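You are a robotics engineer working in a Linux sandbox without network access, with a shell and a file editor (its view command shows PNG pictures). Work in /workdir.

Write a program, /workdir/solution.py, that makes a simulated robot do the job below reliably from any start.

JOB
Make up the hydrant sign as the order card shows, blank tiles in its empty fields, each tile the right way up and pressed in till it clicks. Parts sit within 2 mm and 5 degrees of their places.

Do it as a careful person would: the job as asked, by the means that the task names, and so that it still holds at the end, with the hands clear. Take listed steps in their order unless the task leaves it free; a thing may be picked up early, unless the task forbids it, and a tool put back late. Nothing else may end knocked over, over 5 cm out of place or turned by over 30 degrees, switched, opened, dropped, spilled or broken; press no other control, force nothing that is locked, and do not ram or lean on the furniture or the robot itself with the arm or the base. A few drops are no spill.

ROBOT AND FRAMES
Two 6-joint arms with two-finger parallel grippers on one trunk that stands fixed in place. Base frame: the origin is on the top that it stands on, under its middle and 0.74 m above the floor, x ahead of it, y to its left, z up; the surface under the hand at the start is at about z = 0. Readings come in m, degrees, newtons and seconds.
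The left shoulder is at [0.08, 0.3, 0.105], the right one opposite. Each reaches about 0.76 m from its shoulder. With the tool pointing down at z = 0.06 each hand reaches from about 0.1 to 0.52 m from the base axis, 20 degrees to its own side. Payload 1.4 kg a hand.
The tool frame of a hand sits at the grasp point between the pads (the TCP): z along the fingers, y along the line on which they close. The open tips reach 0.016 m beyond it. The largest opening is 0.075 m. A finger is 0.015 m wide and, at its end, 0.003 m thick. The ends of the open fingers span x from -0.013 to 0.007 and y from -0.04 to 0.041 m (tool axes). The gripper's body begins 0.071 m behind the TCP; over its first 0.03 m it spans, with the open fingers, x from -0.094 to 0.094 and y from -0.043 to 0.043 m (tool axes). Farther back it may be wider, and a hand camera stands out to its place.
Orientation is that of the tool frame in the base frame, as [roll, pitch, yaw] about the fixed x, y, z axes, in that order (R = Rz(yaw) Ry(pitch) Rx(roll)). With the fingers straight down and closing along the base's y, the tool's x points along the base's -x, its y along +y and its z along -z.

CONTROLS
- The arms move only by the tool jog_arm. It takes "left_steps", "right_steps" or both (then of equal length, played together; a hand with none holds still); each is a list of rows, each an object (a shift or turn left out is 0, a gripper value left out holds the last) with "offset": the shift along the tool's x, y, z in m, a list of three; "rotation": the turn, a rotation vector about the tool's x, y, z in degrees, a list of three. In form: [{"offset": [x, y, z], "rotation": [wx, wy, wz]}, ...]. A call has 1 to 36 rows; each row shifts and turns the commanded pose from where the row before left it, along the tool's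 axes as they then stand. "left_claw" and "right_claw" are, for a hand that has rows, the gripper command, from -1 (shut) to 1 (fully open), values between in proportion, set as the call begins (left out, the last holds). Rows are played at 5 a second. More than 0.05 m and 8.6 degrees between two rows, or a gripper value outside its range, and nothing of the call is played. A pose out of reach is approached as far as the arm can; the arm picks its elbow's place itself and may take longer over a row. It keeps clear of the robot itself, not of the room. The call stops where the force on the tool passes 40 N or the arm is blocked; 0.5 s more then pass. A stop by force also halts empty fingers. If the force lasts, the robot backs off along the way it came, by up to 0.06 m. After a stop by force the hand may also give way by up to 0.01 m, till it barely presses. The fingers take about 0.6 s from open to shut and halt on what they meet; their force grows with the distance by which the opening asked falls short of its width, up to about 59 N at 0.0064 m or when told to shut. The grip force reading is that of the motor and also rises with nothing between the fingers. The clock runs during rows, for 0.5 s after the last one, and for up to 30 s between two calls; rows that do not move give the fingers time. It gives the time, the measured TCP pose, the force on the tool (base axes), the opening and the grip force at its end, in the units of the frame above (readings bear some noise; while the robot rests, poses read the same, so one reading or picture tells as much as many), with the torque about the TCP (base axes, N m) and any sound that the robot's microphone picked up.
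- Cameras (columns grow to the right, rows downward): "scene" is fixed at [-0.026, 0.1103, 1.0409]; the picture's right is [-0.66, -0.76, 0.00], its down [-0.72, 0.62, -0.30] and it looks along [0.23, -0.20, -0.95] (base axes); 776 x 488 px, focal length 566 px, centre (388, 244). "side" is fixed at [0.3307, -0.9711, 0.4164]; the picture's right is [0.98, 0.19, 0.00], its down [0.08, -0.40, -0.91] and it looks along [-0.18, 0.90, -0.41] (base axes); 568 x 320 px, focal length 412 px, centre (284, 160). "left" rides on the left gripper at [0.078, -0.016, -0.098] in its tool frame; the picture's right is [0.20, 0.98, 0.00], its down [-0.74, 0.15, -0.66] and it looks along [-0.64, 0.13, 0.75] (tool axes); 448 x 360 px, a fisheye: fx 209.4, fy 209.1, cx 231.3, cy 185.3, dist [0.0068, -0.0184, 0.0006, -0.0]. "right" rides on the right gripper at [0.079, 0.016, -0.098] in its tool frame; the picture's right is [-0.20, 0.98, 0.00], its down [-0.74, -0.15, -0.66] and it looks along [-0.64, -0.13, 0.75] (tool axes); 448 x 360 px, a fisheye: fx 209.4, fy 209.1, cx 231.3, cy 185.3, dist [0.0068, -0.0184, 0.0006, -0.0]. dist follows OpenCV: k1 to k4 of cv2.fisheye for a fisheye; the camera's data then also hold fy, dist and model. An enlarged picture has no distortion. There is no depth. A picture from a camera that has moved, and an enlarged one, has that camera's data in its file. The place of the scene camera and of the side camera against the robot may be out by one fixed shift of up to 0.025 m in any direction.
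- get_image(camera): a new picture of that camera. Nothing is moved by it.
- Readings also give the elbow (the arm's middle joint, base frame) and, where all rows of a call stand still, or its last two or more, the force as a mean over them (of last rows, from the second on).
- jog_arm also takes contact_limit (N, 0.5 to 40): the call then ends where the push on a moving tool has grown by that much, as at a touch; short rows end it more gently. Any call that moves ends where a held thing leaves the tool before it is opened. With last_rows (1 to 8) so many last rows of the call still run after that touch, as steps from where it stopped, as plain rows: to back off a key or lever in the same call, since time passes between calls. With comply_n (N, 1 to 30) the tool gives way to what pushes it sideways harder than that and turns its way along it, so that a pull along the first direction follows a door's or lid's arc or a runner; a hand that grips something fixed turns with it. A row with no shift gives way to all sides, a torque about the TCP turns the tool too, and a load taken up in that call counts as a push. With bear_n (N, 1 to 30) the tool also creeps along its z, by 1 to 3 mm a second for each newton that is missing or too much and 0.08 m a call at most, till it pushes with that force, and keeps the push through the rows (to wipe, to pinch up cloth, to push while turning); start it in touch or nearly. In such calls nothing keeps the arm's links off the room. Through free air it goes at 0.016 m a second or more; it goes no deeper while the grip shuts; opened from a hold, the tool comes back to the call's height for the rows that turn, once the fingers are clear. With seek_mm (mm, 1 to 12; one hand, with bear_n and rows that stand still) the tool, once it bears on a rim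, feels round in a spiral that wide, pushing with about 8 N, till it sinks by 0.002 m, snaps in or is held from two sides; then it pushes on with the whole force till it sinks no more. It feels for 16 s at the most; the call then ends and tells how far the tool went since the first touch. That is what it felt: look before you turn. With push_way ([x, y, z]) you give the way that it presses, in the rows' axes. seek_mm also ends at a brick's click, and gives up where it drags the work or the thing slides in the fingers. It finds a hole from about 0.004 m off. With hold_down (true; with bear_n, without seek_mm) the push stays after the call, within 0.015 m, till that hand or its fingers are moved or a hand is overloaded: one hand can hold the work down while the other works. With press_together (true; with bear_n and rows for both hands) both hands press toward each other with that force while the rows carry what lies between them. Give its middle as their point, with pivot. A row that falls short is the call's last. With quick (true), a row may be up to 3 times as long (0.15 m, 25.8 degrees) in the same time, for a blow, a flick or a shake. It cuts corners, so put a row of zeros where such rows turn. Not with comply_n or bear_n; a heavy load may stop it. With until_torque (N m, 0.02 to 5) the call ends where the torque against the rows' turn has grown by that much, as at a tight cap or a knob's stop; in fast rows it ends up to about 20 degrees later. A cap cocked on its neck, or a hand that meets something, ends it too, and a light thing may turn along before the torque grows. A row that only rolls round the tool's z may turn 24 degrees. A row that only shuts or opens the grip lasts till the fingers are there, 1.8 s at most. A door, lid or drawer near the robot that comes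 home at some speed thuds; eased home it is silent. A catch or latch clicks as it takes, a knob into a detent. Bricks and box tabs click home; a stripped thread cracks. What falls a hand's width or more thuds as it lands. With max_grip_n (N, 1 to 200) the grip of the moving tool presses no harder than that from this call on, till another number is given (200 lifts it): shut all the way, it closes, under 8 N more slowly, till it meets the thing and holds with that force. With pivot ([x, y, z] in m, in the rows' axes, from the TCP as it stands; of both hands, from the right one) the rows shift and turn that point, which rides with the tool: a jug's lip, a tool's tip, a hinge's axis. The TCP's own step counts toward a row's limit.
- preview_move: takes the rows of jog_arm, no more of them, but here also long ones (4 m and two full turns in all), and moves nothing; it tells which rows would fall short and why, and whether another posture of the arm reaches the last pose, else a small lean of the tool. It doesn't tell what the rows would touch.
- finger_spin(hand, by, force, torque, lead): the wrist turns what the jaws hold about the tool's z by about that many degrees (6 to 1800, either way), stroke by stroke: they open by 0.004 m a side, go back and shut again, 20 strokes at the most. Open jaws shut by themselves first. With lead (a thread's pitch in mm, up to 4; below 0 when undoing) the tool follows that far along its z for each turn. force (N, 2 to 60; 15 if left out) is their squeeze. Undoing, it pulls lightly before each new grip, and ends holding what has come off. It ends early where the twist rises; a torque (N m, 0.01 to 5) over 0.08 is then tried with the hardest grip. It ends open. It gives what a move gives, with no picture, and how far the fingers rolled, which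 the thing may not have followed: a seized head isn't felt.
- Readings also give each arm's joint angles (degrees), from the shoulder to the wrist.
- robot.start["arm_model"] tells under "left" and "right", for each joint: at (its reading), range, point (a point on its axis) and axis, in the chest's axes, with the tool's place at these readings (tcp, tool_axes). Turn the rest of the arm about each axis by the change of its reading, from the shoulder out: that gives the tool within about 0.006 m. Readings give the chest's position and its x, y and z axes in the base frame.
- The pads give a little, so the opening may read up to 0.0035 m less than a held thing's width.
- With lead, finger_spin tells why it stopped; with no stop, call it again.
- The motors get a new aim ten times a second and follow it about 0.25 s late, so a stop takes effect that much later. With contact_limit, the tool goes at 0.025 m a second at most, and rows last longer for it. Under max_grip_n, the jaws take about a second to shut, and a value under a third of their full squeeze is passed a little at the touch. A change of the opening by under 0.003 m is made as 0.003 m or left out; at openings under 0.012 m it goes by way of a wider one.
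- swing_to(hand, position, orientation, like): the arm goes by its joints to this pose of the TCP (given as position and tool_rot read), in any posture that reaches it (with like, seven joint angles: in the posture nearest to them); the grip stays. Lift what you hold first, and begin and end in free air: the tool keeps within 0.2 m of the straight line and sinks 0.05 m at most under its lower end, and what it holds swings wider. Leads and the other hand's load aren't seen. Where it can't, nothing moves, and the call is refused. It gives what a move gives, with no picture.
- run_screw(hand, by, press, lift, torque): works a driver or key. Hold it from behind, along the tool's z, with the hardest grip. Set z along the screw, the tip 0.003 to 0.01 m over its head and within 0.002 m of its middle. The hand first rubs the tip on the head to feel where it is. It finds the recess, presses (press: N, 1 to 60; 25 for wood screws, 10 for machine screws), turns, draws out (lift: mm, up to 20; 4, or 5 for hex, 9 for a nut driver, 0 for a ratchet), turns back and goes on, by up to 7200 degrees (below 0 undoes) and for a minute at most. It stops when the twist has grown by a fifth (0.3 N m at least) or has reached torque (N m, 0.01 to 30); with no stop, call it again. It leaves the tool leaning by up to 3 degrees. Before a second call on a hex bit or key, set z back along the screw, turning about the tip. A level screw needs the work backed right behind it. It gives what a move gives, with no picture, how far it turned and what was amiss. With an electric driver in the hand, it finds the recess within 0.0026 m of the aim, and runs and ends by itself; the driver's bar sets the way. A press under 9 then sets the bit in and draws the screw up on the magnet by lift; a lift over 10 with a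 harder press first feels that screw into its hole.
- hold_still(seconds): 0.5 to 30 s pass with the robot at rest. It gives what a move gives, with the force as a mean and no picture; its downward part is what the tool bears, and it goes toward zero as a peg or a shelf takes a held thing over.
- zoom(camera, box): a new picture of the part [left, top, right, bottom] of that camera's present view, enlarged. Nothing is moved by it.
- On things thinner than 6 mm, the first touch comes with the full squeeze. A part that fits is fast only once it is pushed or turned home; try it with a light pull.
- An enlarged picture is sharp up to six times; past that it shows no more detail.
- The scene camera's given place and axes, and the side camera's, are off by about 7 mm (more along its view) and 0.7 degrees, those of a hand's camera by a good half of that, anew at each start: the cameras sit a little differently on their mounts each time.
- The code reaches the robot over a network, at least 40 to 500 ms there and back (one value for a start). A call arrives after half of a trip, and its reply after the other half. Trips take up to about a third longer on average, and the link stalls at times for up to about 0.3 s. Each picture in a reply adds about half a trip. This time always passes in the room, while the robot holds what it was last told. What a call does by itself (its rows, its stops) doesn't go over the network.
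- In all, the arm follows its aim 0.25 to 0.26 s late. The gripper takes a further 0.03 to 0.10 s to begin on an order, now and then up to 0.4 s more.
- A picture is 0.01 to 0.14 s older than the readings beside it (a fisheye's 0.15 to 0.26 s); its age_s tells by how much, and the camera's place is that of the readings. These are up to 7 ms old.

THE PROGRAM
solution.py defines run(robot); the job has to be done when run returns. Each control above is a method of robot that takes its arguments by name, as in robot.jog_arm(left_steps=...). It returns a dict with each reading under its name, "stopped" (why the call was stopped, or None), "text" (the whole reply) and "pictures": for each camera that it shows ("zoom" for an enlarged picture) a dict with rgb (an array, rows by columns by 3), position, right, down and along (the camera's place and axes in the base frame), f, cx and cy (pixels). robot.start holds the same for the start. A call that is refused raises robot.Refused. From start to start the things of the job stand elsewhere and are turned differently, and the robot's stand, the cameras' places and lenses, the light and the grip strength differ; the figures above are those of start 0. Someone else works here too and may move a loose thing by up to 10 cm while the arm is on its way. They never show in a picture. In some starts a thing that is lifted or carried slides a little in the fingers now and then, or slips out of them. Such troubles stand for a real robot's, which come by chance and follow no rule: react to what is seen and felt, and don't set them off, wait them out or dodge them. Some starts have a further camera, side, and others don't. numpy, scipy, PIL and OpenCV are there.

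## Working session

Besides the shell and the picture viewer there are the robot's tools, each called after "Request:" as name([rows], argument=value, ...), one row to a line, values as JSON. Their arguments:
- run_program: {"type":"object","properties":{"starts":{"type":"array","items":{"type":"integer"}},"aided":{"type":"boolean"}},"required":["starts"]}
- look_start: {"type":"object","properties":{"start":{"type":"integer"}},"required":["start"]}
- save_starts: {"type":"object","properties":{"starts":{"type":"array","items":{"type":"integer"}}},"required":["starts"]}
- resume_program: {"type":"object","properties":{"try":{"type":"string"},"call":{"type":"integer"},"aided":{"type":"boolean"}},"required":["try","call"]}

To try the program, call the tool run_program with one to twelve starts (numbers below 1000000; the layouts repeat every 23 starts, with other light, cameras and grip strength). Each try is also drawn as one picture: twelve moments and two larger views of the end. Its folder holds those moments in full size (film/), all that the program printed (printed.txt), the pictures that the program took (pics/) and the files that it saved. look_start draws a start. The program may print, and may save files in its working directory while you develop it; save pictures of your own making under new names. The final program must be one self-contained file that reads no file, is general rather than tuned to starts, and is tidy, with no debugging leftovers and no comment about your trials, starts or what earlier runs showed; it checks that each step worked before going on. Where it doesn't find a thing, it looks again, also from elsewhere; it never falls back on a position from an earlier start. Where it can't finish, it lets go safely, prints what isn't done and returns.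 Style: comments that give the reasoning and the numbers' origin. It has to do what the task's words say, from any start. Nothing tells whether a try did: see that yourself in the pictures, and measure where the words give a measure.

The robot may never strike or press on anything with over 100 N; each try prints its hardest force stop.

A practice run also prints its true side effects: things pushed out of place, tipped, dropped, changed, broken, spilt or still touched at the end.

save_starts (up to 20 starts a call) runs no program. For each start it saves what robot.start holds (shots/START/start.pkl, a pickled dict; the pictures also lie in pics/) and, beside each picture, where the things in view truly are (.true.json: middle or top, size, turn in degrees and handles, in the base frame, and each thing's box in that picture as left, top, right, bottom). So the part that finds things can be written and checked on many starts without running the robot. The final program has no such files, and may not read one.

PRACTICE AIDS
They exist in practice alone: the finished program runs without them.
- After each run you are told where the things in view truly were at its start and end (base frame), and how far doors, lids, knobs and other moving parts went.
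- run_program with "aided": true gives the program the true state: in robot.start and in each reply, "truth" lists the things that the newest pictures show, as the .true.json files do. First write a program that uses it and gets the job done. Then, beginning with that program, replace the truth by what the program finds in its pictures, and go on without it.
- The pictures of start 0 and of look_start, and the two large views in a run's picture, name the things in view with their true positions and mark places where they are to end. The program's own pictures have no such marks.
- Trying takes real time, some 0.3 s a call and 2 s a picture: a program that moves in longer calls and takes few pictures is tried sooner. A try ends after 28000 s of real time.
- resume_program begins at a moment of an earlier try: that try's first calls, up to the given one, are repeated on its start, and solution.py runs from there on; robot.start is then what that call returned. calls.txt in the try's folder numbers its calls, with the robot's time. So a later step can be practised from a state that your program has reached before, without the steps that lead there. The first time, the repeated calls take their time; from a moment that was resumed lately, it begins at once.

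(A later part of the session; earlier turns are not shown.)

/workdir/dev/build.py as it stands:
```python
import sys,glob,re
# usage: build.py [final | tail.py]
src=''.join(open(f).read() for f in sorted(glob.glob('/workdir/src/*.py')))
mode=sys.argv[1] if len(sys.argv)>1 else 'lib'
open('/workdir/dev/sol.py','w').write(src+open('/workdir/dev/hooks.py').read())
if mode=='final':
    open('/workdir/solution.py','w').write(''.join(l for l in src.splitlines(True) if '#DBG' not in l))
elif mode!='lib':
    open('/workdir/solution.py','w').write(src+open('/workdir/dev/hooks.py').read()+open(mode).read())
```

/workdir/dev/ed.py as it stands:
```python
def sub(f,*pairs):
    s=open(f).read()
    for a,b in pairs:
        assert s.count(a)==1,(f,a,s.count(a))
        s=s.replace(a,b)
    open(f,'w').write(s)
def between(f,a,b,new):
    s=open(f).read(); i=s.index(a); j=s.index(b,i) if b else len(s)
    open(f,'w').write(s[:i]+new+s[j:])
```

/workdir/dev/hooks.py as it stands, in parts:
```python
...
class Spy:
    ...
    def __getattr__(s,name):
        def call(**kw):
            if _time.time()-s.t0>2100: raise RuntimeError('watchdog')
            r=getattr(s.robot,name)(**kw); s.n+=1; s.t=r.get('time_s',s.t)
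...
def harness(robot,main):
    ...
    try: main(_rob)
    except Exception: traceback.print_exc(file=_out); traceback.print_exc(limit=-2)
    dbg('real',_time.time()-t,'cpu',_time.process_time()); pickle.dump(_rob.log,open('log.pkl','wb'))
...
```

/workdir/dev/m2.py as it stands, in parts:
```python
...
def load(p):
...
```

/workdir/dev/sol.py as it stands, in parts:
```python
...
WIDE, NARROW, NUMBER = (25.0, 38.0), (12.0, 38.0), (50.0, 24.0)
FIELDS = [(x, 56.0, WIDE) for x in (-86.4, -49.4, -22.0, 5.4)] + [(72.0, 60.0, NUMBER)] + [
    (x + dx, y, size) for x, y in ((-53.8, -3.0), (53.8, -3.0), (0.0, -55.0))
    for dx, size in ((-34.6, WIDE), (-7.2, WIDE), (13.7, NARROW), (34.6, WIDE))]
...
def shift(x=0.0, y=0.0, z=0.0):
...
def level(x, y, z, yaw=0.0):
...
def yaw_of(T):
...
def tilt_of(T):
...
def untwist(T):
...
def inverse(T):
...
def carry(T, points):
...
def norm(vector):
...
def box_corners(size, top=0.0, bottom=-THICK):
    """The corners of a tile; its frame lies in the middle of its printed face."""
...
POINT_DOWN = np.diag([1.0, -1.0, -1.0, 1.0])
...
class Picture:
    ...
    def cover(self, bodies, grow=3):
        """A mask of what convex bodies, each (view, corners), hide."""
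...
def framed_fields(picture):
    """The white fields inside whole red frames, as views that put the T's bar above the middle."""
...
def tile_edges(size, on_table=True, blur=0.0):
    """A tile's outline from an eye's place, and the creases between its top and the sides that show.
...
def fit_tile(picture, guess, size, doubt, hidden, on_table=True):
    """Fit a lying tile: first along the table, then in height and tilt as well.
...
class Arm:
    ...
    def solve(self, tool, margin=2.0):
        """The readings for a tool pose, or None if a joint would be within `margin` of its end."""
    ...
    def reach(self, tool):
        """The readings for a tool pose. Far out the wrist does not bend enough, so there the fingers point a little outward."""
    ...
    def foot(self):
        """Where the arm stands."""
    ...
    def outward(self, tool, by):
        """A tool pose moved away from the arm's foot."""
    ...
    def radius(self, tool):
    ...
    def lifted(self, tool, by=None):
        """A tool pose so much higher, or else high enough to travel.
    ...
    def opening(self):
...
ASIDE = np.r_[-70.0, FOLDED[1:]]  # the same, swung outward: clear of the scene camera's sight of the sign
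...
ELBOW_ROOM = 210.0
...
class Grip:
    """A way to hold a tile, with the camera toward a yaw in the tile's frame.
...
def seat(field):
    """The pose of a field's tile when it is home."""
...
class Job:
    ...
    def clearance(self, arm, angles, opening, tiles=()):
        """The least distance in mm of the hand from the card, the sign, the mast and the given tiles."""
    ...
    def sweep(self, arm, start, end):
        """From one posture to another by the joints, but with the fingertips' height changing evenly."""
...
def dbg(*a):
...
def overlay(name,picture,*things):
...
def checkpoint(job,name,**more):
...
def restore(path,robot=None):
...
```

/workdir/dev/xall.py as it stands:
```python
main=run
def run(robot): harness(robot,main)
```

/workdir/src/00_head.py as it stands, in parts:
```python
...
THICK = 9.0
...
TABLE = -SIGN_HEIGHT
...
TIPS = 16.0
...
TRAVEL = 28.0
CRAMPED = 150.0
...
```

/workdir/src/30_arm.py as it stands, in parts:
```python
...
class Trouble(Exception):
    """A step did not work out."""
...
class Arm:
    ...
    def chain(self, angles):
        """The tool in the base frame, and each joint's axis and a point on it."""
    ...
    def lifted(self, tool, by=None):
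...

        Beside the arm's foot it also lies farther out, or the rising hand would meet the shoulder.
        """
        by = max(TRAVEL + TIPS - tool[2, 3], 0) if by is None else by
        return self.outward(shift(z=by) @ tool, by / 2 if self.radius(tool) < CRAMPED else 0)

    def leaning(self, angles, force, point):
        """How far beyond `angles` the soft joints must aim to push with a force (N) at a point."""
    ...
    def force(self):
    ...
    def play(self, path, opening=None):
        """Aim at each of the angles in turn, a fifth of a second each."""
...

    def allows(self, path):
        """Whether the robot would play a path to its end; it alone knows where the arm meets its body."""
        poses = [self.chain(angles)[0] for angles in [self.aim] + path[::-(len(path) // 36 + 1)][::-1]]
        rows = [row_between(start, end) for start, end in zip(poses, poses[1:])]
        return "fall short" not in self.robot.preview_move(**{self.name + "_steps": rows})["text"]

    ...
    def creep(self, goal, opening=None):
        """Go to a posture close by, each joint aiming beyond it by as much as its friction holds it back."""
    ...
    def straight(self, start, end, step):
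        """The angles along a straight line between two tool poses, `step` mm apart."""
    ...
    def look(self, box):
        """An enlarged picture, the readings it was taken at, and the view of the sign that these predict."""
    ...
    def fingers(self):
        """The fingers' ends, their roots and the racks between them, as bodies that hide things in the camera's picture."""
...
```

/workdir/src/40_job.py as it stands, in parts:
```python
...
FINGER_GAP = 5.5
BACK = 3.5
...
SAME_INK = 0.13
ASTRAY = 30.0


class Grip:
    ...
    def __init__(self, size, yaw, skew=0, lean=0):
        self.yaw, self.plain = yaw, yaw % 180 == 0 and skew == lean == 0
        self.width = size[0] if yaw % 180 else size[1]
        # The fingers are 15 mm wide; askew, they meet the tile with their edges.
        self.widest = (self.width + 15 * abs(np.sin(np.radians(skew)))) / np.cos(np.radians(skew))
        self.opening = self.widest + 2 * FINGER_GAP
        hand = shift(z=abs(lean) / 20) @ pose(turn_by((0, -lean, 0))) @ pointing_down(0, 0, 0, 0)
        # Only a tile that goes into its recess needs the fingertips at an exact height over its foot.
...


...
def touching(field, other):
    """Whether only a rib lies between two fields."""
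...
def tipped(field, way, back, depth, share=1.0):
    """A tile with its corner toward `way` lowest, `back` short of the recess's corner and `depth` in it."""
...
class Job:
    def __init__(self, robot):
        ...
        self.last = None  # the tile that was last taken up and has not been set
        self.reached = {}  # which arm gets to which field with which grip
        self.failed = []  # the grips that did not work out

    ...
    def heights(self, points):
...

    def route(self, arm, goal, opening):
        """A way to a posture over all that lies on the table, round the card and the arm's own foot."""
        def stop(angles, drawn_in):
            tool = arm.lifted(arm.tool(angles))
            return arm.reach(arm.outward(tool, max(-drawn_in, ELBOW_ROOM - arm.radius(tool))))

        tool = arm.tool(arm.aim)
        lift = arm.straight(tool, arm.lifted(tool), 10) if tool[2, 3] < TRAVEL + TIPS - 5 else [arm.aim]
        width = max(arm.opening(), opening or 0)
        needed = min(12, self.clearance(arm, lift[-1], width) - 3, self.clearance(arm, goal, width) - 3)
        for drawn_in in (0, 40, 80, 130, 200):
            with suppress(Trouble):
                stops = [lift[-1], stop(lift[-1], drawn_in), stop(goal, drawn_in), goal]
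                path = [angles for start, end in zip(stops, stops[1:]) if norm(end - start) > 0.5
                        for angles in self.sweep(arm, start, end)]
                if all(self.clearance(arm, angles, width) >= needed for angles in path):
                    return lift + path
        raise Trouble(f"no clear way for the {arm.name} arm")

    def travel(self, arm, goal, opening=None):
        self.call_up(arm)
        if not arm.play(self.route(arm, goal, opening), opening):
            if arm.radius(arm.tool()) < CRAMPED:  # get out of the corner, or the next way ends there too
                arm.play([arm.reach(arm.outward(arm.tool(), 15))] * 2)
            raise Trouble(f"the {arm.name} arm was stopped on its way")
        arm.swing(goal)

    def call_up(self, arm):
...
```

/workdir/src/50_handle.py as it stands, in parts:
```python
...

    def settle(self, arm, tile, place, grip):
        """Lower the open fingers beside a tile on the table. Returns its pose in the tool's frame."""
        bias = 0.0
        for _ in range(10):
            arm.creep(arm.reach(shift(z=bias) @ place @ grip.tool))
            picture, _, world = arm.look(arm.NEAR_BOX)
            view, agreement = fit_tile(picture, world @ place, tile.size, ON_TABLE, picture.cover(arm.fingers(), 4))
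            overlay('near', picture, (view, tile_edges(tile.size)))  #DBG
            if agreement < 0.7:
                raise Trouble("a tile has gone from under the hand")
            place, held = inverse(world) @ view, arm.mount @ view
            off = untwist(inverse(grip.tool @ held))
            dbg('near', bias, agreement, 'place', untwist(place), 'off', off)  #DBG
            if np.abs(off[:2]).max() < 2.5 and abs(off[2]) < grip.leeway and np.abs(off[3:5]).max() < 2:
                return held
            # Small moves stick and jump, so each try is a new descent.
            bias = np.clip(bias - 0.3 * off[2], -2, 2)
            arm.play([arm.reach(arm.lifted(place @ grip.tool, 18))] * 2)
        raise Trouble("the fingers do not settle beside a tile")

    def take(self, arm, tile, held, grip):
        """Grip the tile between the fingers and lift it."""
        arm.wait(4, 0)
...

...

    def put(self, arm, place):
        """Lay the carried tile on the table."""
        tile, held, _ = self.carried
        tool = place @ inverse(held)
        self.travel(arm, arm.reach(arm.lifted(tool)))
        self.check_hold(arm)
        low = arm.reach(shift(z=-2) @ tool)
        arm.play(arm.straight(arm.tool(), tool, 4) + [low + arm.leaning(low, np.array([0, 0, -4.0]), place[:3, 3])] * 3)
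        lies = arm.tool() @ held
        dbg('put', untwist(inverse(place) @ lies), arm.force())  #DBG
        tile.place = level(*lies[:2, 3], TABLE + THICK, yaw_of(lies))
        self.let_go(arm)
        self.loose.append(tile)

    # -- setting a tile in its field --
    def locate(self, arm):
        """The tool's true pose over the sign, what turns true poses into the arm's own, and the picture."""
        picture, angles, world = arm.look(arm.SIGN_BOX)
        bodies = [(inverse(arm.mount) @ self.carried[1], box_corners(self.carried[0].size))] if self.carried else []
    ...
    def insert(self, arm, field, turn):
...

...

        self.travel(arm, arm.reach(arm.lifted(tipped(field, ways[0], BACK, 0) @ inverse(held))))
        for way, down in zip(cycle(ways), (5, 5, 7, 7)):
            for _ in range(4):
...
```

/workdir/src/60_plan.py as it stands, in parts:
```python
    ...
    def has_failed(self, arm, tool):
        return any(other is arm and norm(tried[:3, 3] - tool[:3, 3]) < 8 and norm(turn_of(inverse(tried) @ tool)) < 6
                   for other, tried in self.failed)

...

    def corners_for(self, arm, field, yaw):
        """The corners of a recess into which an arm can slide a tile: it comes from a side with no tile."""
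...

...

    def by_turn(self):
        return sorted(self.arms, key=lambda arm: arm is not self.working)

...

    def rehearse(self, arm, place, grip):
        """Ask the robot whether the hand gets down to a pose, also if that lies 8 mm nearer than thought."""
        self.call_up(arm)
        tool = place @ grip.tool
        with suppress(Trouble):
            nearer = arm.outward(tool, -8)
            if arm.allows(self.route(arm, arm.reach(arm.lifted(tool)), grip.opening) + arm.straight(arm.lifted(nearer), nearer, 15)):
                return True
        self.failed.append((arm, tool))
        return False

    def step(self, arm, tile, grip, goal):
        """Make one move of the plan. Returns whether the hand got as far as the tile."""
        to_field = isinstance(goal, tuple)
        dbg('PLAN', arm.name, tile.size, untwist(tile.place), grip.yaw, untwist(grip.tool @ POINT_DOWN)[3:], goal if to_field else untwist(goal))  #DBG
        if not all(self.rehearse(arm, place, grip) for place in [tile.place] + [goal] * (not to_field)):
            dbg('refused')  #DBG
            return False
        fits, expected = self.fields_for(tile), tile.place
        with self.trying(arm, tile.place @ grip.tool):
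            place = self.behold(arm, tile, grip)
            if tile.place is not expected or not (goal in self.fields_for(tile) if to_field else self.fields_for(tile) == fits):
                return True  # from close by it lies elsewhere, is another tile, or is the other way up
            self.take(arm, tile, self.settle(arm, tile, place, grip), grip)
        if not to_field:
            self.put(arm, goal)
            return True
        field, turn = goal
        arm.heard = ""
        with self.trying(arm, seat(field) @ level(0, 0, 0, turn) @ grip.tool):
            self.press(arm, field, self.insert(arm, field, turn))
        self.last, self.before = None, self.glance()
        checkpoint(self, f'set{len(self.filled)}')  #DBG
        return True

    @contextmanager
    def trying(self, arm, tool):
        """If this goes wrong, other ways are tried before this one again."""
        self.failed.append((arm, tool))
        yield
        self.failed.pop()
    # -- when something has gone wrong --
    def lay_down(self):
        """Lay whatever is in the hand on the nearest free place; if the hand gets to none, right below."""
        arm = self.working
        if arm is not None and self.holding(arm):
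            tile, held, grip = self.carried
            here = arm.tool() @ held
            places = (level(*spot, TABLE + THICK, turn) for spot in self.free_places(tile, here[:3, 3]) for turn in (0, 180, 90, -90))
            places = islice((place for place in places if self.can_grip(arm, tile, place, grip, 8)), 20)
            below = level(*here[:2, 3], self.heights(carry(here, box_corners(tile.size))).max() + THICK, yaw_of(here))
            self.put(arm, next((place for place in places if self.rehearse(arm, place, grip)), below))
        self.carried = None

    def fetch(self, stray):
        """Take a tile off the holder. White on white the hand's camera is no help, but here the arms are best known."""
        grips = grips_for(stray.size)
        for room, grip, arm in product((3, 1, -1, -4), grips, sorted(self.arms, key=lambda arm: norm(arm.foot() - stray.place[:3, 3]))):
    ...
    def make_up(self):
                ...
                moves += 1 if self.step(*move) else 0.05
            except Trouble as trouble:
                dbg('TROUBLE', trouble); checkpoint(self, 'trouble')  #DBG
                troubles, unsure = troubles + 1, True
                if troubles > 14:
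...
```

View /tmp/m.png

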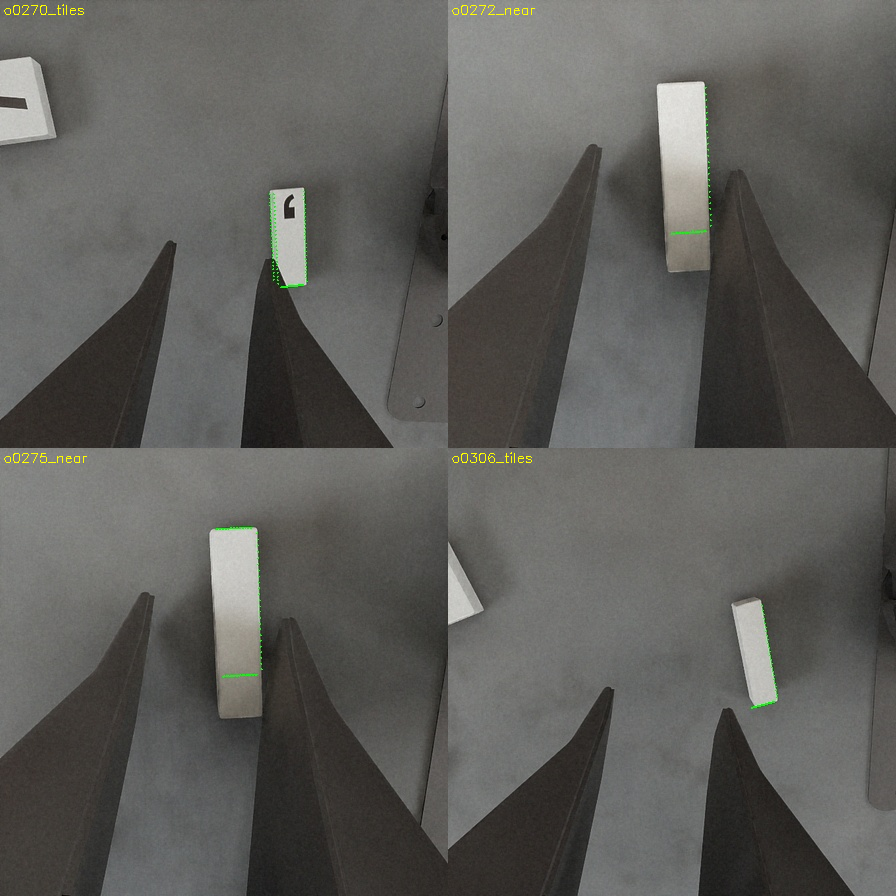

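```bash
cd /workdir && python3 dev/build.py lib && grep -n "TROUBLE" runs/024_start14/out.txt | head -3; ls runs/024_start14/c*trouble* | head -3; cat > dev/t20.py <<'E'
from sol import *
import glob
f=sorted(glob.glob('runs/024_start14/c*trouble.pkl'))[0]
job,_=restore(f); arm=job.working
print(arm.name, arm.aim, untwist(inverse(job.base)@arm.tool()@POINT_DOWN), arm.radius(arm.tool()), arm.opening())
tool=arm.tool(arm.aim)
print('clear',job.clearance(arm,arm.aim,arm.opening()))
for goal in (ASIDE,):
  for d in (0,40,80,130,200):
    t=arm.lifted(tool); 
    try:
        s1=arm.reach(arm.outward(t,max(-d,ELBOW_ROOM-arm.radius(t))))
        t=arm.lifted(arm.tool(goal)); s2=arm.reach(arm.outward(t,max(-d,ELBOW_ROOM-arm.radius(t))))
        stops=[arm.aim,s1,s2,goal]
        for a,b in zip(stops,stops[1:]):
            if norm(a-b)>.5: print(d,a,np.array([job.clearance(arm,q,arm.opening()) for q in job.sweep(arm,a,b)]).round(0))
    except Trouble as e: print(d,e)
E
python3 dev/t20.py; grep -B12 -m1 "TROUBLE" runs/024_start14/out.txt | cut -c1-200
```

```text
96:[162 232s] TROUBLE a tile is not where it was seen
105:[196 282s] TROUBLE no clear way for the left arm
107:[196 282s] TROUBLE no clear way for the left arm
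runs/024_start14/c0162_trouble.pkl
runs/024_start14/c0196_trouble.pkl
left [ 77.09   0.06 118.85  57.97  86.63 -48.68] [142.05  77.03  61.62   0.18  -0.13  56.42] 235.95532023403555 48.599999999999994
clear 17.739261121189053
0 [ 77.09   0.06 118.85  57.97  86.63 -48.68] [ 31.  34.  36.  39.  42.  45.  48.  50.  53.  56.  59.  62.  64.  67.  70.  73.  85.  97. 106. 115. 117. 123. 130. 123. 116. 111. 107. 107. 107. 110.]
40 [ 77.09   0.06 118.85  57.97  86.63 -48.68] [22. 29.]
40 [ 77.93  -5.55 124.19  58.24  86.63 -47.84] [ 32.  34.  36.  39.  42.  45.  48.  50.  53.  56.  59.  62.  64.  67.  70.  73.  85.  98. 112. 123. 127. 127. 120. 113. 107. 103. 104. 104. 107. 109.]
40 [-69.95  -1.26 101.25  80.01  90.     0.05] [110.]
80 [ 77.09   0.06 118.85  57.97  86.63 -48.68] [22. 29.]
80 [ 77.93  -5.55 124.19  58.24  86.63 -47.84] [ 32.  34.  36.  39.  42.  45.  48.  50.  53.  56.  59.  62.  64.  67.  70.  73.  85.  98. 112. 123. 127. 127. 120. 113. 107. 103. 104. 104. 107. 109.]
80 [-69.95  -1.26 101.25  80.01  90.     0.05] [110.]
130 [ 77.09   0.06 118.85  57.97  86.63 -48.68] [22. 29.]
130 [ 77.93  -5.55 124.19  58.24  86.63 -47.84] [ 32.  34.  36.  39.  42.  45.  48.  50.  53.  56.  59.  62.  64.  67.  70.  73.  85.  98. 112. 123. 127. 127. 120. 113. 107. 103. 104. 104. 107. 109.]
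130 [-69.95  -1.26 101.25  80.01  90.     0.05] [110.]
200 [ 77.09   0.06 118.85  57.97  86.63 -48.68] [22. 29.]
200 [ 77.93  -5.55 124.19  58.24  86.63 -47.84] [ 32.  34.  36.  39.  42.  45.  48.  50.  53.  56.  59.  62.  64.  67.  70.  73.  85.  98. 112. 123. 127. 127. 120. 113. 107. 103. 104. 104. 107. 109.]
200 [-69.95  -1.26 101.25  80.01  90.     0.05] [110.]
[140 193s] hover [-1.03 -0.21 -1.39 -0.35 -0.38  0.11]
[142 199s] locate 1.0 1 [ 3.94 -2.31  1.42  0.54  0.46 -0.23] F [5.15 3.74 4.6 ]
[142 199s] flat 0 [-0.03 -0.38  0.86 -0.29  0.    0.05]
[145 203s] creep [ 29.91  20.8  100.99  56.45  88.22 -61.66] move [ 0.   -0.78 -1.78  2.56  0.   -0.  ] used [ 0.   -0.59 -0.52  0.3   0.   -0.  ] lag [-0.07 -0.7  -0.2   0.1   0.    0.03] miss [-0.73
[147 205s] locate 1.0 1 [ 2.24  0.05  1.31 -0.01  0.05 -0.27] F [0.4 0.1 6.2]
[147 205s] touch [-0.74 -0.96  1.32]
[148 207s] press 12 [ 0.29 -0.9  10.5 ]
[149 208s] press 20 [ 0.5  -0.31 18.6 ]
[150 209s]    * jog_arm {'heard': 'snap'}
[150 209s] press 26 [ 1.    0.09 23.8 ]
[156 222s] checkpoint set2
[156 222s] PLAN left (12.0, 38.0) [   3.87 -166.96   -7.3     0.     -0.    145.76] 0 [0. 0. 0.] (11, 180)
[162 232s] TROUBLE a tile is not where it was seen
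```

```bash
cd /workdir && sed -n 96,108p runs/024_start14/out.txt | cut -c1-220; sed -i 's/\[0\]$/[1]/' dev/t20.py; python3 dev/t20.py | cut -c1-200
```

```text
[162 232s] TROUBLE a tile is not where it was seen
[162 232s] checkpoint trouble
[182 256s] PLAN left (12.0, 38.0) [ -59.88 -205.34   -7.3    -0.     -0.    148.44] 0 [0. 0. 0.] (11, 180)
[188 272s] seen 1.0 [-3.05 -0.17  2.73  0.    0.02 -1.17] (12.0, 38.0) rise 0.0
[189 275s] creep [ 83.44 -15.09 131.77  59.95  86.69 -39.59] move [ 0.94  3.25  6.63 -9.65 -0.08 -0.3 ] used [ 0.2   0.51  0.33 -0.26 -0.   -0.3 ] lag [ 0.06 -0.02  0.46 -0.35 -0.14 -0.44] miss [ 0.28 -0.29  0.76  0.19  
[190 275s] near 0.0 0.98 place [ -56.62 -207.33   -5.24   -0.03    0.04  147.58] off [ 2.84  0.82 -0.44  0.28 -0.46 -0.34]
[192 278s] creep [ 84.76 -13.01 135.82  54.3   86.74 -39.09] move [-0.28  1.39  2.54 -4.17 -0.15 -0.38] used [-0.3   0.3   0.38 -0.3  -0.18 -0.3 ] lag [-0.02  0.13  0.45 -0.44 -0.17 -0.22] miss [ 0.92  0.32  0.1   0.16  
[193 278s] near 0.13 0.98 place [ -57.13 -206.54   -5.39   -0.04    0.08  147.94] off [ 1.91  0.9  -0.22  0.26 -0.24 -0.17]
[196 282s] held 0.92 37.0 [ -1.52  -0.   -11.02  -0.08  -0.97  -0.1 ] moved [ 0.39 -0.    0.15 -0.08 -1.21 -0.1 ]
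[196 282s] TROUBLE no clear way for the left arm
[196 282s] checkpoint trouble
[196 282s] TROUBLE no clear way for the left arm
[196 282s] checkpoint trouble
left [ 84.27 -14.51 131.5   59.99  86.59 -39.58] [101.21 139.43  57.28   0.58  -0.23  57.77] 164.07723375698126 37.0
clear 16.61336093728721
0 [ 84.27 -14.51 131.5   59.99  86.59 -39.58] [11. 11.]
0 [ 82.62  -4.57 123.31  58.24  86.59 -41.23] [ 21.  38.  36.  39.  42.  44.  47.  50.  52.  55.  58.  61.  63.  66.  69.  71.  74.  87. 100. 115. 119. 122. 127. 124. 118. 112. 108. 104. 105. 107. 110
40 [ 84.27 -14.51 131.5   59.99  86.59 -39.58] [11. 11.]
40 [ 82.62  -4.57 123.31  58.24  86.59 -41.23] [ 21.  38.  36.  39.  42.  44.  47.  50.  52.  55.  58.  61.  63.  66.  69.  71.  74.  86. 100. 114. 122. 125. 128. 120. 113. 107. 103. 104. 105. 107. 11
40 [-69.95  -1.26 101.25  80.01  90.     0.05] [110.]
80 [ 84.27 -14.51 131.5   59.99  86.59 -39.58] [11. 11.]
80 [ 82.62  -4.57 123.31  58.24  86.59 -41.23] [ 21.  38.  36.  39.  42.  44.  47.  50.  52.  55.  58.  61.  63.  66.  69.  71.  74.  86. 100. 114. 122. 125. 128. 120. 113. 107. 103. 104. 105. 107. 11
80 [-69.95  -1.26 101.25  80.01  90.     0.05] [110.]
130 [ 84.27 -14.51 131.5   59.99  86.59 -39.58] [11. 11.]
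130 [ 82.62  -4.57 123.31  58.24  86.59 -41.23] [ 21.  38.  36.  39.  42.  44.  47.  50.  52.  55.  58.  61.  63.  66.  69.  71.  74.  86. 100. 114. 122. 125. 128. 120. 113. 107. 103. 104. 105. 107. 1
130 [-69.95  -1.26 101.25  80.01  90.     0.05] [110.]
200 [ 84.27 -14.51 131.5   59.99  86.59 -39.58] [11. 11.]
200 [ 82.62  -4.57 123.31  58.24  86.59 -41.23] [ 21.  38.  36.  39.  42.  44.  47.  50.  52.  55.  58.  61.  63.  66.  69.  71.  74.  86. 100. 114. 122. 125. 128. 120. 113. 107. 103. 104. 105. 107. 1
200 [-69.95  -1.26 101.25  80.01  90.     0.05] [110.]
```

```bash
cd /workdir && cat > dev/t21.py <<'E'
from sol import *
import glob,json
for s in range(23):
    t=json.load(open(glob.glob(f'shots/{s}/pics/*scene*.true.json')[0]))
    t=t if isinstance(t,list) else t.get('things',t)
    if s==0: print([ (x['name']) for x in t][:30], t[0])
    for x in t:
        if 'sign' in x['name'] and 'tile' not in x['name']: print(s,x['name'],{k:v for k,v in x.items() if k in('middle','top','turn','turn_deg','yaw')})
E
python3 dev/t21.py | cut -c1-300; ls runs/022_start3[23]/c*
```

```text
['letter tile', 'digit tile', 'digit tile', 'digit tile', 'number tile', 'digit tile', 'digit tile', 'comma tile', 'digit tile', 'blank tile', 'blank tile', 'narrow blank tile', 'blank tile', 'blank tile', 'digit tile', 'comma tile'] {'name': 'letter tile', 'centre': [0.227, -0.402, 0.005], 'size': 
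runs/022_start32/c0092_prep.pkl
runs/022_start32/calls.txt
runs/022_start33/c0092_prep.pkl
runs/022_start33/calls.txt
```

```bash
cd /workdir && cat > dev/t21.py <<'E'
from sol import *
import glob,json
# sign place in every layout, from the scene picture
for s in range(23):
    st=pickle.load(open(f'shots/{s}/start.pkl','rb'))
    p=Picture(st['pictures']['scene'])
    v=[p.camera@v for v in framed_fields(p) if tilt_of(p.camera@v)<15]
    print(s,[untwist(x)[[0,1,5]].round(0) for x in v],end='; ')
print()
for f in ('runs/022_start32/c0092_prep.pkl','runs/022_start33/c0092_prep.pkl'):
    job,_=restore(f)
    for arm in job.arms:
        print(arm.name,untwist(arm.sign),arm.offsets,'dist',norm(arm.foot()[:2]-FIELDS[4][:2]), arm.limits.T.ravel())
        for yaw in (0,180,90,270):
            tool=Grip(NUMBER,0).tool; tool=level(0,0,0,yaw)@tool
            out=[]
            for up,far in ((0,0),(10,0),(10,12)):
                q=arm.solve(shift(z=up)@arm.outward(seat(4)@tool,far),-30); out.append(None if q is None else q.round(0))
            print('  ',yaw,*out)
E
python3 dev/t21.py | cut -c1-1500
```

```text
0 [array([316., -94., -90.])]; 1 []; 2 []; 3 [array([315., -29., -90.])]; 4 [array([327., -51., -90.])]; 5 [array([324., -24., -90.])]; 6 [array([311., -67., -90.])]; 7 [array([315., -23., -91.])]; 8 [array([314., -31., -90.])]; 9 [array([294.,  76., -90.])]; 10 [array([303.,  35., -90.])]; 11 [array([316.,  72., -90.])]; 12 [array([313., -70., -90.])]; 13 [array([ 331., -103.,  -90.])]; 14 [array([301.,  88., -89.])]; 15 [array([321., -75., -90.])]; 16 [array([325.,  37., -90.])]; 17 [array([318., -23., -90.])]; 18 [array([323., -24., -90.])]; 19 []; 20 [array([299.,  97., -90.])]; 21 [array([320., -31., -91.])]; 22 []; 
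left [342.77  79.5   12.56   0.     0.   -89.71] [ 0.   -0.09  0.63 -5.34  1.96  4.99] dist 450.75038093280637 [-148.  -88.    2.  -88.    2. -118.  173.  118.  175.   88.  178.  118.]
   0 [ 36.  36.  78.  70.  88. 121.] [ 36.  36.  76.  72.  88. 121.] [ 36.  39.  72.  74.  88. 121.]
   180 [ 44.  52.  51.  82.  88. -50.] [ 44.  52.  48.  84.  88. -50.] [ 44.  57.  38.  89.  88. -50.]
   90 [  44.   35.   80.   70.   88. -140.] [  44.   35.   78.   72.   88. -140.] [  44.   38.   74.   74.   88. -140.]
   270 [37. 54. 48. 83. 88. 32.] [37. 54. 45. 86. 88. 32.] [37. 60. 34. 91. 88. 32.]
right [331.04  78.82  19.14   0.     0.   -89.71] [ 0.   -0.34 -0.37 -2.52  0.48  0.08] dist 451.76844752108445 [-148.  -88.    2.  -88.    2. -118.  173.  118.  175.   88.  178.  118.]
   0 [ 47.  53.  49.  81.  90. -44.] [ 47.  54.  46.  84.  90. -44.] [ 47.  59.  35.  89.  90. -44.]
   180 [ 38.  36.  78.  69.  90. 128.] [ 38.  36.  76.  71.  90. 128.] [ 39.  39.  72.  73.  90. 128.]
   90 [  47.   36.   79.   69.   90. -133.] [  47.   35.   77.   71.   90. -133.] [  47.   38.   73.   72.   90. -134.]
   270 [39. 54. 47. 82. 90. 39.] [39. 55. 44. 85. 90. 39.] [39. 61. 32. 91. 90. 39.]
left [318.32  21.46  16.72  -0.    -0.   -91.07] [ 0.    0.74 -0.39 -0.25 -1.94  2.58] dist 473.4090034111402 [-148.  -88.    2.  -88.    2. -118.  173.  118.  175.   88.  178.  118.]
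   0 [ 44.  40.  71.  69.  92. 130.] [ 44.  40.  69.  71.  92. 130.] [ 44.  43.  63.  74.  92. 130.]
   180 [ 51.  66.  23.  91.  92. -42.] None None
   90 [  52.   40.   70.   70.   92. -132.] [  52.   40.   68.   72.   92. -132.] [  52.   44.   62.   74.   92. -132.]
   270 [44. 64. 27. 89. 92. 41.] None None
right [337.28  24.52  19.38  -0.    -0.   -90.59] [ 0.   -0.79  0.32 -3.98  1.8  -0.27] dist 420.50870931420627 [-148.  -88.    2.  -88.    2. -118.  173.  118.  175.   88.  178.  118.]
   0 [ 41.  43.  67.  75.  88. -48.] [ 41.  43.  65.  77.  88. -48.] [ 41.  46.  59.  79.  88. -48.]
   180 [ 32.  30.  87.  67.  88. 123.] [ 32.  30.  86.  69.  88. 123.] [ 32.  33.  82.  70.  88. 123.]
   90 [  41.   28.   90.   66.   88. -138.] [  41.   28.   89.   68.   88. -138.] [  41.   30.   85.   69.   88. -138.]
   270 [33. 45. 63. 76. 88. 34.] [33. 45. 61. 78. 88. 34.] [34. 49. 54. 81. 88. 34.]
```

```bash
cd /workdir && cp -r src src_024 && cat > /tmp/e1.py <<'E'
import sys; sys.path.insert(0,'dev')
from ed import *
sub('src/30_arm.py',
('''        Beside the arm's foot it also lies farther out, or the rising hand would meet the shoulder.
        """
        by = max(TRAVEL + TIPS - tool[2, 3], 0) if by is None else by
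        return self.outward(shift(z=by) @ tool, by / 2 if self.radius(tool) < CRAMPED else 0)''',
'''        Beside the arm's foot it also lies farther out, or the rising hand would meet the shoulder. That
        begins only at a tile's height: a finger that passes a tile aslant rolls it over.
        """
        by = max(TRAVEL + TIPS - tool[2, 3], 0) if by is None else by
        return self.outward(shift(z=by) @ tool, 0.6 * max(by - THICK, 0) if self.radius(tool) < CRAMPED else 0)'''))
sub('src/40_job.py',
('''ASTRAY = 30.0
''','''ASTRAY = 30.0
POISED = 18.0
'''),
('''        self.yaw, self.plain = yaw, yaw % 180 == 0 and skew == lean == 0
''','''        self.yaw, self.plain = yaw, yaw % 180 == skew == 0 and abs(lean) < 15
'''),
('''        self.opening = self.widest + 2 * FINGER_GAP
''','''        self.opening = self.widest + 2 * (FINGER_GAP if self.plain else FINGER_GAP + 2)
'''),
('''        self.reached = {}  # which arm gets to which field with which grip
''','''        self.reached = {}  # for each field, the ways in which the arms get to it
'''))
between('src/40_job.py','    def route(self, arm, goal, opening):','    def travel(self',
'''    def route(self, arm, goal, opening):
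        """A way to a posture over all that lies on the table, round the card, the mast and the arm's own foot."""
        def stop(angles):
            tool = arm.lifted(arm.tool(angles))
            return arm.reach(arm.outward(tool, max(-drawn_in, room - arm.radius(tool))))

        tool = arm.tool(arm.aim)
        lift = arm.straight(tool, arm.lifted(tool), 10) if tool[2, 3] < TRAVEL + TIPS - 5 else [arm.aim]
        width = max(arm.opening(), opening or 0)
        ample = min(12, self.clearance(arm, lift[-1], width) - 3, self.clearance(arm, goal, width) - 3)
        best, way = ample - 9, None  # if no way is ample, the widest does that leaves a quarter of that room
        for room, drawn_in in product((ELBOW_ROOM, CRAMPED, 0), (0, 40, 80, 130, 200)):
            with suppress(Trouble):
                stops = [lift[-1], stop(lift[-1]), stop(goal), goal]
                path = [angles for start, end in zip(stops, stops[1:]) if norm(end - start) > 0.5
                        for angles in self.sweep(arm, start, end)]
                least = min((self.clearance(arm, angles, width) for angles in path), default=ample)
                if least > best:
                    best, way = least, lift + path
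            if best >= ample:
                break
        if way is None:
            raise Trouble(f"no clear way for the {arm.name} arm")
        return way

''')
between('src/50_handle.py','    def settle(self','    def take(self',
'''    def settle(self, arm, tile, place, grip):
        """Lower the open fingers beside a tile on the table. Returns its pose in the tool's frame."""
        bias = 0.0
        for _ in range(10):
            # Small moves stick and jump, so each try is a whole descent.
            arm.play([arm.reach(arm.lifted(place @ grip.tool, POISED))] * 2)
            arm.creep(arm.reach(shift(z=bias) @ place @ grip.tool))
            picture, _, world = arm.look(arm.NEAR_BOX)
            view, agreement = fit_tile(picture, world @ place, tile.size, ON_TABLE, picture.cover(arm.fingers(), 4))
            overlay('near', picture, (view, tile_edges(tile.size)))  #DBG
            dbg('nearmoved', untwist(inverse(world @ place) @ view))  #DBG
            if agreement < 0.7 or norm(view[:3, 3] - (world @ place)[:3, 3]) > 10:
                raise Trouble("a tile has gone from under the hand")
            place, held = inverse(world) @ view, arm.mount @ view
            off = untwist(inverse(grip.tool @ held))
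            dbg('near', bias, agreement, 'place', untwist(place), 'off', off)  #DBG
            if np.abs(off[:2]).max() < 2.5 and abs(off[2]) < grip.leeway and np.abs(off[3:5]).max() < 2:
                return held
            bias = np.clip(bias - 0.3 * off[2], -2, 2)
        raise Trouble("the fingers do not settle beside a tile")

''')
between('src/50_handle.py','    def put(self','    # -- setting a tile',
'''    def put(self, arm, place):
        """Lay the carried tile down at a place that lies about below it."""
        tile, held, _ = self.carried
        tool = place @ inverse(held)
        self.check_hold(arm)
        low = arm.reach(shift(z=-2) @ tool)
        arm.play(arm.straight(arm.tool(), tool, 4) + [low + arm.leaning(low, np.array([0, 0, -4.0]), place[:3, 3])] * 3)
        lies = arm.tool() @ held
        dbg('put', untwist(inverse(place) @ lies), arm.force())  #DBG
        tile.place = level(*lies[:2, 3], TABLE + THICK, yaw_of(lies))
        self.let_go(arm)
        self.loose.append(tile)

    def bring(self, arm, place):
        """Carry the tile over a place."""
        self.travel(arm, arm.reach(arm.lifted(place @ inverse(self.carried[1]))))

''')
sub('src/50_handle.py',
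('''        self.travel(arm, arm.reach(arm.lifted(tipped(field, ways[0], BACK, 0) @ inverse(held))))
''','''        self.bring(arm, tipped(field, ways[0], BACK, 0) @ upright)
'''))
between('src/60_plan.py','    def corners_for(self','    def by_turn(self',
'''    def approaches(self, field):
        """How far the hand has to lean at a field, and the arms, yaws and corners with which a tile gets in.

        Upright, the wrist may not bend far enough for the far fields. There must be room for the hover
        above the recess, and for an arm that reaches 12 mm less far than its motors tell.
        """
        for lean in (0, 6, -6, 12, -12):
            if field not in self.reached:
                ways = [(arm.name, yaw, way) for arm, yaw, way in product(self.arms, (0, 180), product((1, -1), repeat=2))
                        if len(arm.sightings) >= 3 and all(arm.solve(shift(z=10) @ arm.outward(
                            tipped(field, np.array(way), 0, 0, share) @ Grip(FIELDS[field][2], yaw, 0, lean).tool, 12), 4)
                            is not None for share in (0, 1))]
                if ways:
                    self.reached[field] = lean, ways
        return self.reached.setdefault(field, (0, []))

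    def grip_for(self, field, yaw):
        return Grip(FIELDS[field][2], yaw, 0, self.approaches(field)[0])

    def corners_for(self, arm, field, yaw):
        """The corners of a recess into which an arm can slide a tile: it comes from a side with no tile."""
        return [np.array(way) for *how, way in self.approaches(field)[1] if how == [arm.name, yaw]
                and not (touching(field, field - way[0]) and field - way[0] in self.filled)]

    def can_set(self, arm, field, yaw):
        return self.corners_for(arm, field, yaw) and not self.has_failed(arm, seat(field) @ self.grip_for(field, yaw).tool)

    def ways_in(self, tile, place, fits, room):
        """How a tile at a place can be taken straight to one of the fields: arm, grip, field and turn."""
        for arm, yaw, (field, turn) in product(self.by_turn(), (0, 180), fits):
            grip = self.grip_for(field, yaw)
            if self.can_set(arm, field, (yaw + turn) % 360) and self.can_grip(arm, tile, place, grip, room):
                yield arm, grip, field, turn

''')
between('src/60_plan.py','    def rehearse(self','    @contextmanager',
'''    def rehearse(self, arm, place, grip):
        """Ask the robot whether the hand gets down to a pose, also if friction leaves it 3 mm nearer the shoulder."""
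        self.call_up(arm)
        tool = place @ grip.tool
        with suppress(Trouble):
            descent = [arm.reach(arm.lifted(arm.outward(tool, -3), by)) for by in (None, POISED, THICK, 0)]
            if arm.allows(self.route(arm, arm.reach(arm.lifted(tool)), grip.opening), descent):
                return True
        self.failed.append((arm, tool))
        return False

    def step(self, arm, tile, grip, goal):
        """Make one move of the plan. Returns whether the hand got as far as the tile."""
        to_field = isinstance(goal, tuple)
        dbg('PLAN', arm.name, tile.size, untwist(tile.place), grip.yaw, untwist(grip.tool @ POINT_DOWN)[3:], goal if to_field else untwist(goal))  #DBG
        if not all(self.rehearse(arm, place, grip) for place in [tile.place] + [goal] * (not to_field)):
            dbg('refused')  #DBG
            return False
        fits, expected = self.fields_for(tile), tile.place
        with self.trying(arm, tile.place @ grip.tool):
            place = self.behold(arm, tile, grip)
        if tile.place is not expected or not (goal in self.fields_for(tile) if to_field else self.fields_for(tile) == fits):
            return True  # from close by it lies elsewhere, is another tile, or is the other way up
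        if arm.radius(place) < CRAMPED and not self.rehearse(arm, place, grip):
            dbg('too near')  #DBG
            tile.place = level(*place[:2, 3], TABLE + THICK, yaw_of(place))
            return True
        with self.trying(arm, tile.place @ grip.tool):
            self.take(arm, tile, self.settle(arm, tile, place, grip), grip)
        if not to_field:
            self.bring(arm, goal)
            self.put(arm, goal)
            return True
        field, turn = goal
        arm.heard = ""
        with self.trying(arm, seat(field) @ level(0, 0, 0, turn) @ grip.tool):
            self.press(arm, field, self.insert(arm, field, turn))
        self.last, self.before = None, self.glance()
        checkpoint(self, f'set{len(self.filled)}')  #DBG
        return True

''')
between('src/60_plan.py','    def lay_down(self','    def fetch(self',
'''    def lay_down(self):
        """Lay whatever is in the hand on the nearest free place; if the hand gets to none, right below."""
        arm = self.working
        if arm is not None and self.holding(arm):
            tile, held, grip = self.carried
            spots = self.free_places(tile, (arm.tool() @ held)[:3, 3])
            places = (level(*spot, TABLE + THICK, turn) for spot in spots for turn in (0, 180, 90, -90))
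            with suppress(Trouble, StopIteration):
                places = islice((place for place in places if self.can_grip(arm, tile, place, grip, 8)), 20)
                self.bring(arm, next(place for place in places if self.rehearse(arm, place, grip)))
            here = arm.tool() @ held
            self.put(arm, level(*here[:2, 3], self.heights(carry(here, box_corners(tile.size))).max() + THICK, yaw_of(here)))
        self.carried = None

''')
sub('src/30_arm.py',
('''    def allows(self, path):
        """Whether the robot would play a path to its end; it alone knows where the arm meets its body."""
        poses = [self.chain(angles)[0] for angles in [self.aim] + path[::-(len(path) // 36 + 1)][::-1]]
''','''    def allows(self, way, descent):
        """Whether the robot would play a way and a descent to the end; it alone knows where the arm meets its body."""
        poses = [self.chain(angles)[0] for angles in [self.aim] + way[::-(len(way) // 30 + 1)][::-1] + descent]
'''))
E
python3 /tmp/e1.py && python3 dev/build.py dev/xall.py && python3 dev/dry.py runs/022_start3[23]/c0092_prep.pkl runs/024_start1[46]/c*prep.pkl | cut -c1-600; python3 - <<'E'
import re,glob,numpy as np
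# how far did the near fit move from the seen place so far?
E
```

```text
l1 l0 l11 l10 l9 l12 l7 l6 l[249,-31>196,-146 g0] l8 l[265,-100>195,-106 g0] l5 r15 r4 r[243,52>195,-66 g0] l14 l16 l2 l3 l[182,11>195,-66 g180] l13 switches 3 cpu 4.3
l3 l7 l6 l5 l11 l10 l9 l[166,-202>128,-180 g270] l0 l[257,-121>149,-161 g180] l8 r15 r12 r[192,72>149,-161 g180] r[267,120>274,117 g180] r4 l16 l14 l2 l13 r[378,62>149,-161 g180] l1 switches 5 cpu 5.0
l3 l0 l11 l10 l9 l[235,63>181,-139 g90] l2 l1 l[-294,-197>-379,-97 g90] l7 l6 l[227,-89>221,-99 g180] l8 r12 r15 r[253,141>262,141 g180] r4 r[301,67>201,-39 g0] l5 l14 l[-193,41>-198,42 g180] l16 l[-330,123>-338,123 g270] l13 switches 2 cpu 6.4
l7 l6 l3 l11 l10 l9 l12 l[-313,-9>-312,-7 g180] l5 l[223,-74>129,-146 g180] l0 r4 r15 r[275,-103>129,-146 g180] r[234,61>49,-146 g0] l14 l16 l8 l2 r13 r[293,36>129,-146 g0] l1 switches 5 cpu 4.6
```

```bash
cd /workdir && cat > /tmp/e2.py <<'E'
import sys; sys.path.insert(0,'dev')
from ed import *
sub('src/60_plan.py',
('norm(tried[:3, 3] - tool[:3, 3]) < 8','norm(tried[:2, 3] - tool[:2, 3]) < 8'),
('''            except Trouble as trouble:
                dbg('TROUBLE', trouble)''','''            except (Trouble, self.robot.Refused) as trouble:
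                dbg('TROUBLE', trouble)'''),
('''            except Trouble as trouble:
                print(f"Not done: {trouble}.")''','''            except (Trouble, self.robot.Refused) as trouble:
                print(f"Not done: {trouble}.")'''),
('''    except Trouble as trouble:
        print(f"Stopped: {trouble}.")
''','''    except Exception as trouble:  # whatever it is, the hands must still let go and clear the work
        dbg('Error', traceback.format_exc())  #DBG
        print(f"Stopped: {trouble}.")
'''))
sub('dev/hooks.py',("if _time.time()-s.t0>2100: raise RuntimeError('watchdog')","if _time.time()-s.t0>2900: raise KeyboardInterrupt('watchdog')"),
("except Exception: traceback.print_exc(file=_out)","except BaseException: traceback.print_exc(file=_out)"))
E
python3 /tmp/e2.py && python3 dev/build.py dev/xall.py
```

```text
(no output)
```

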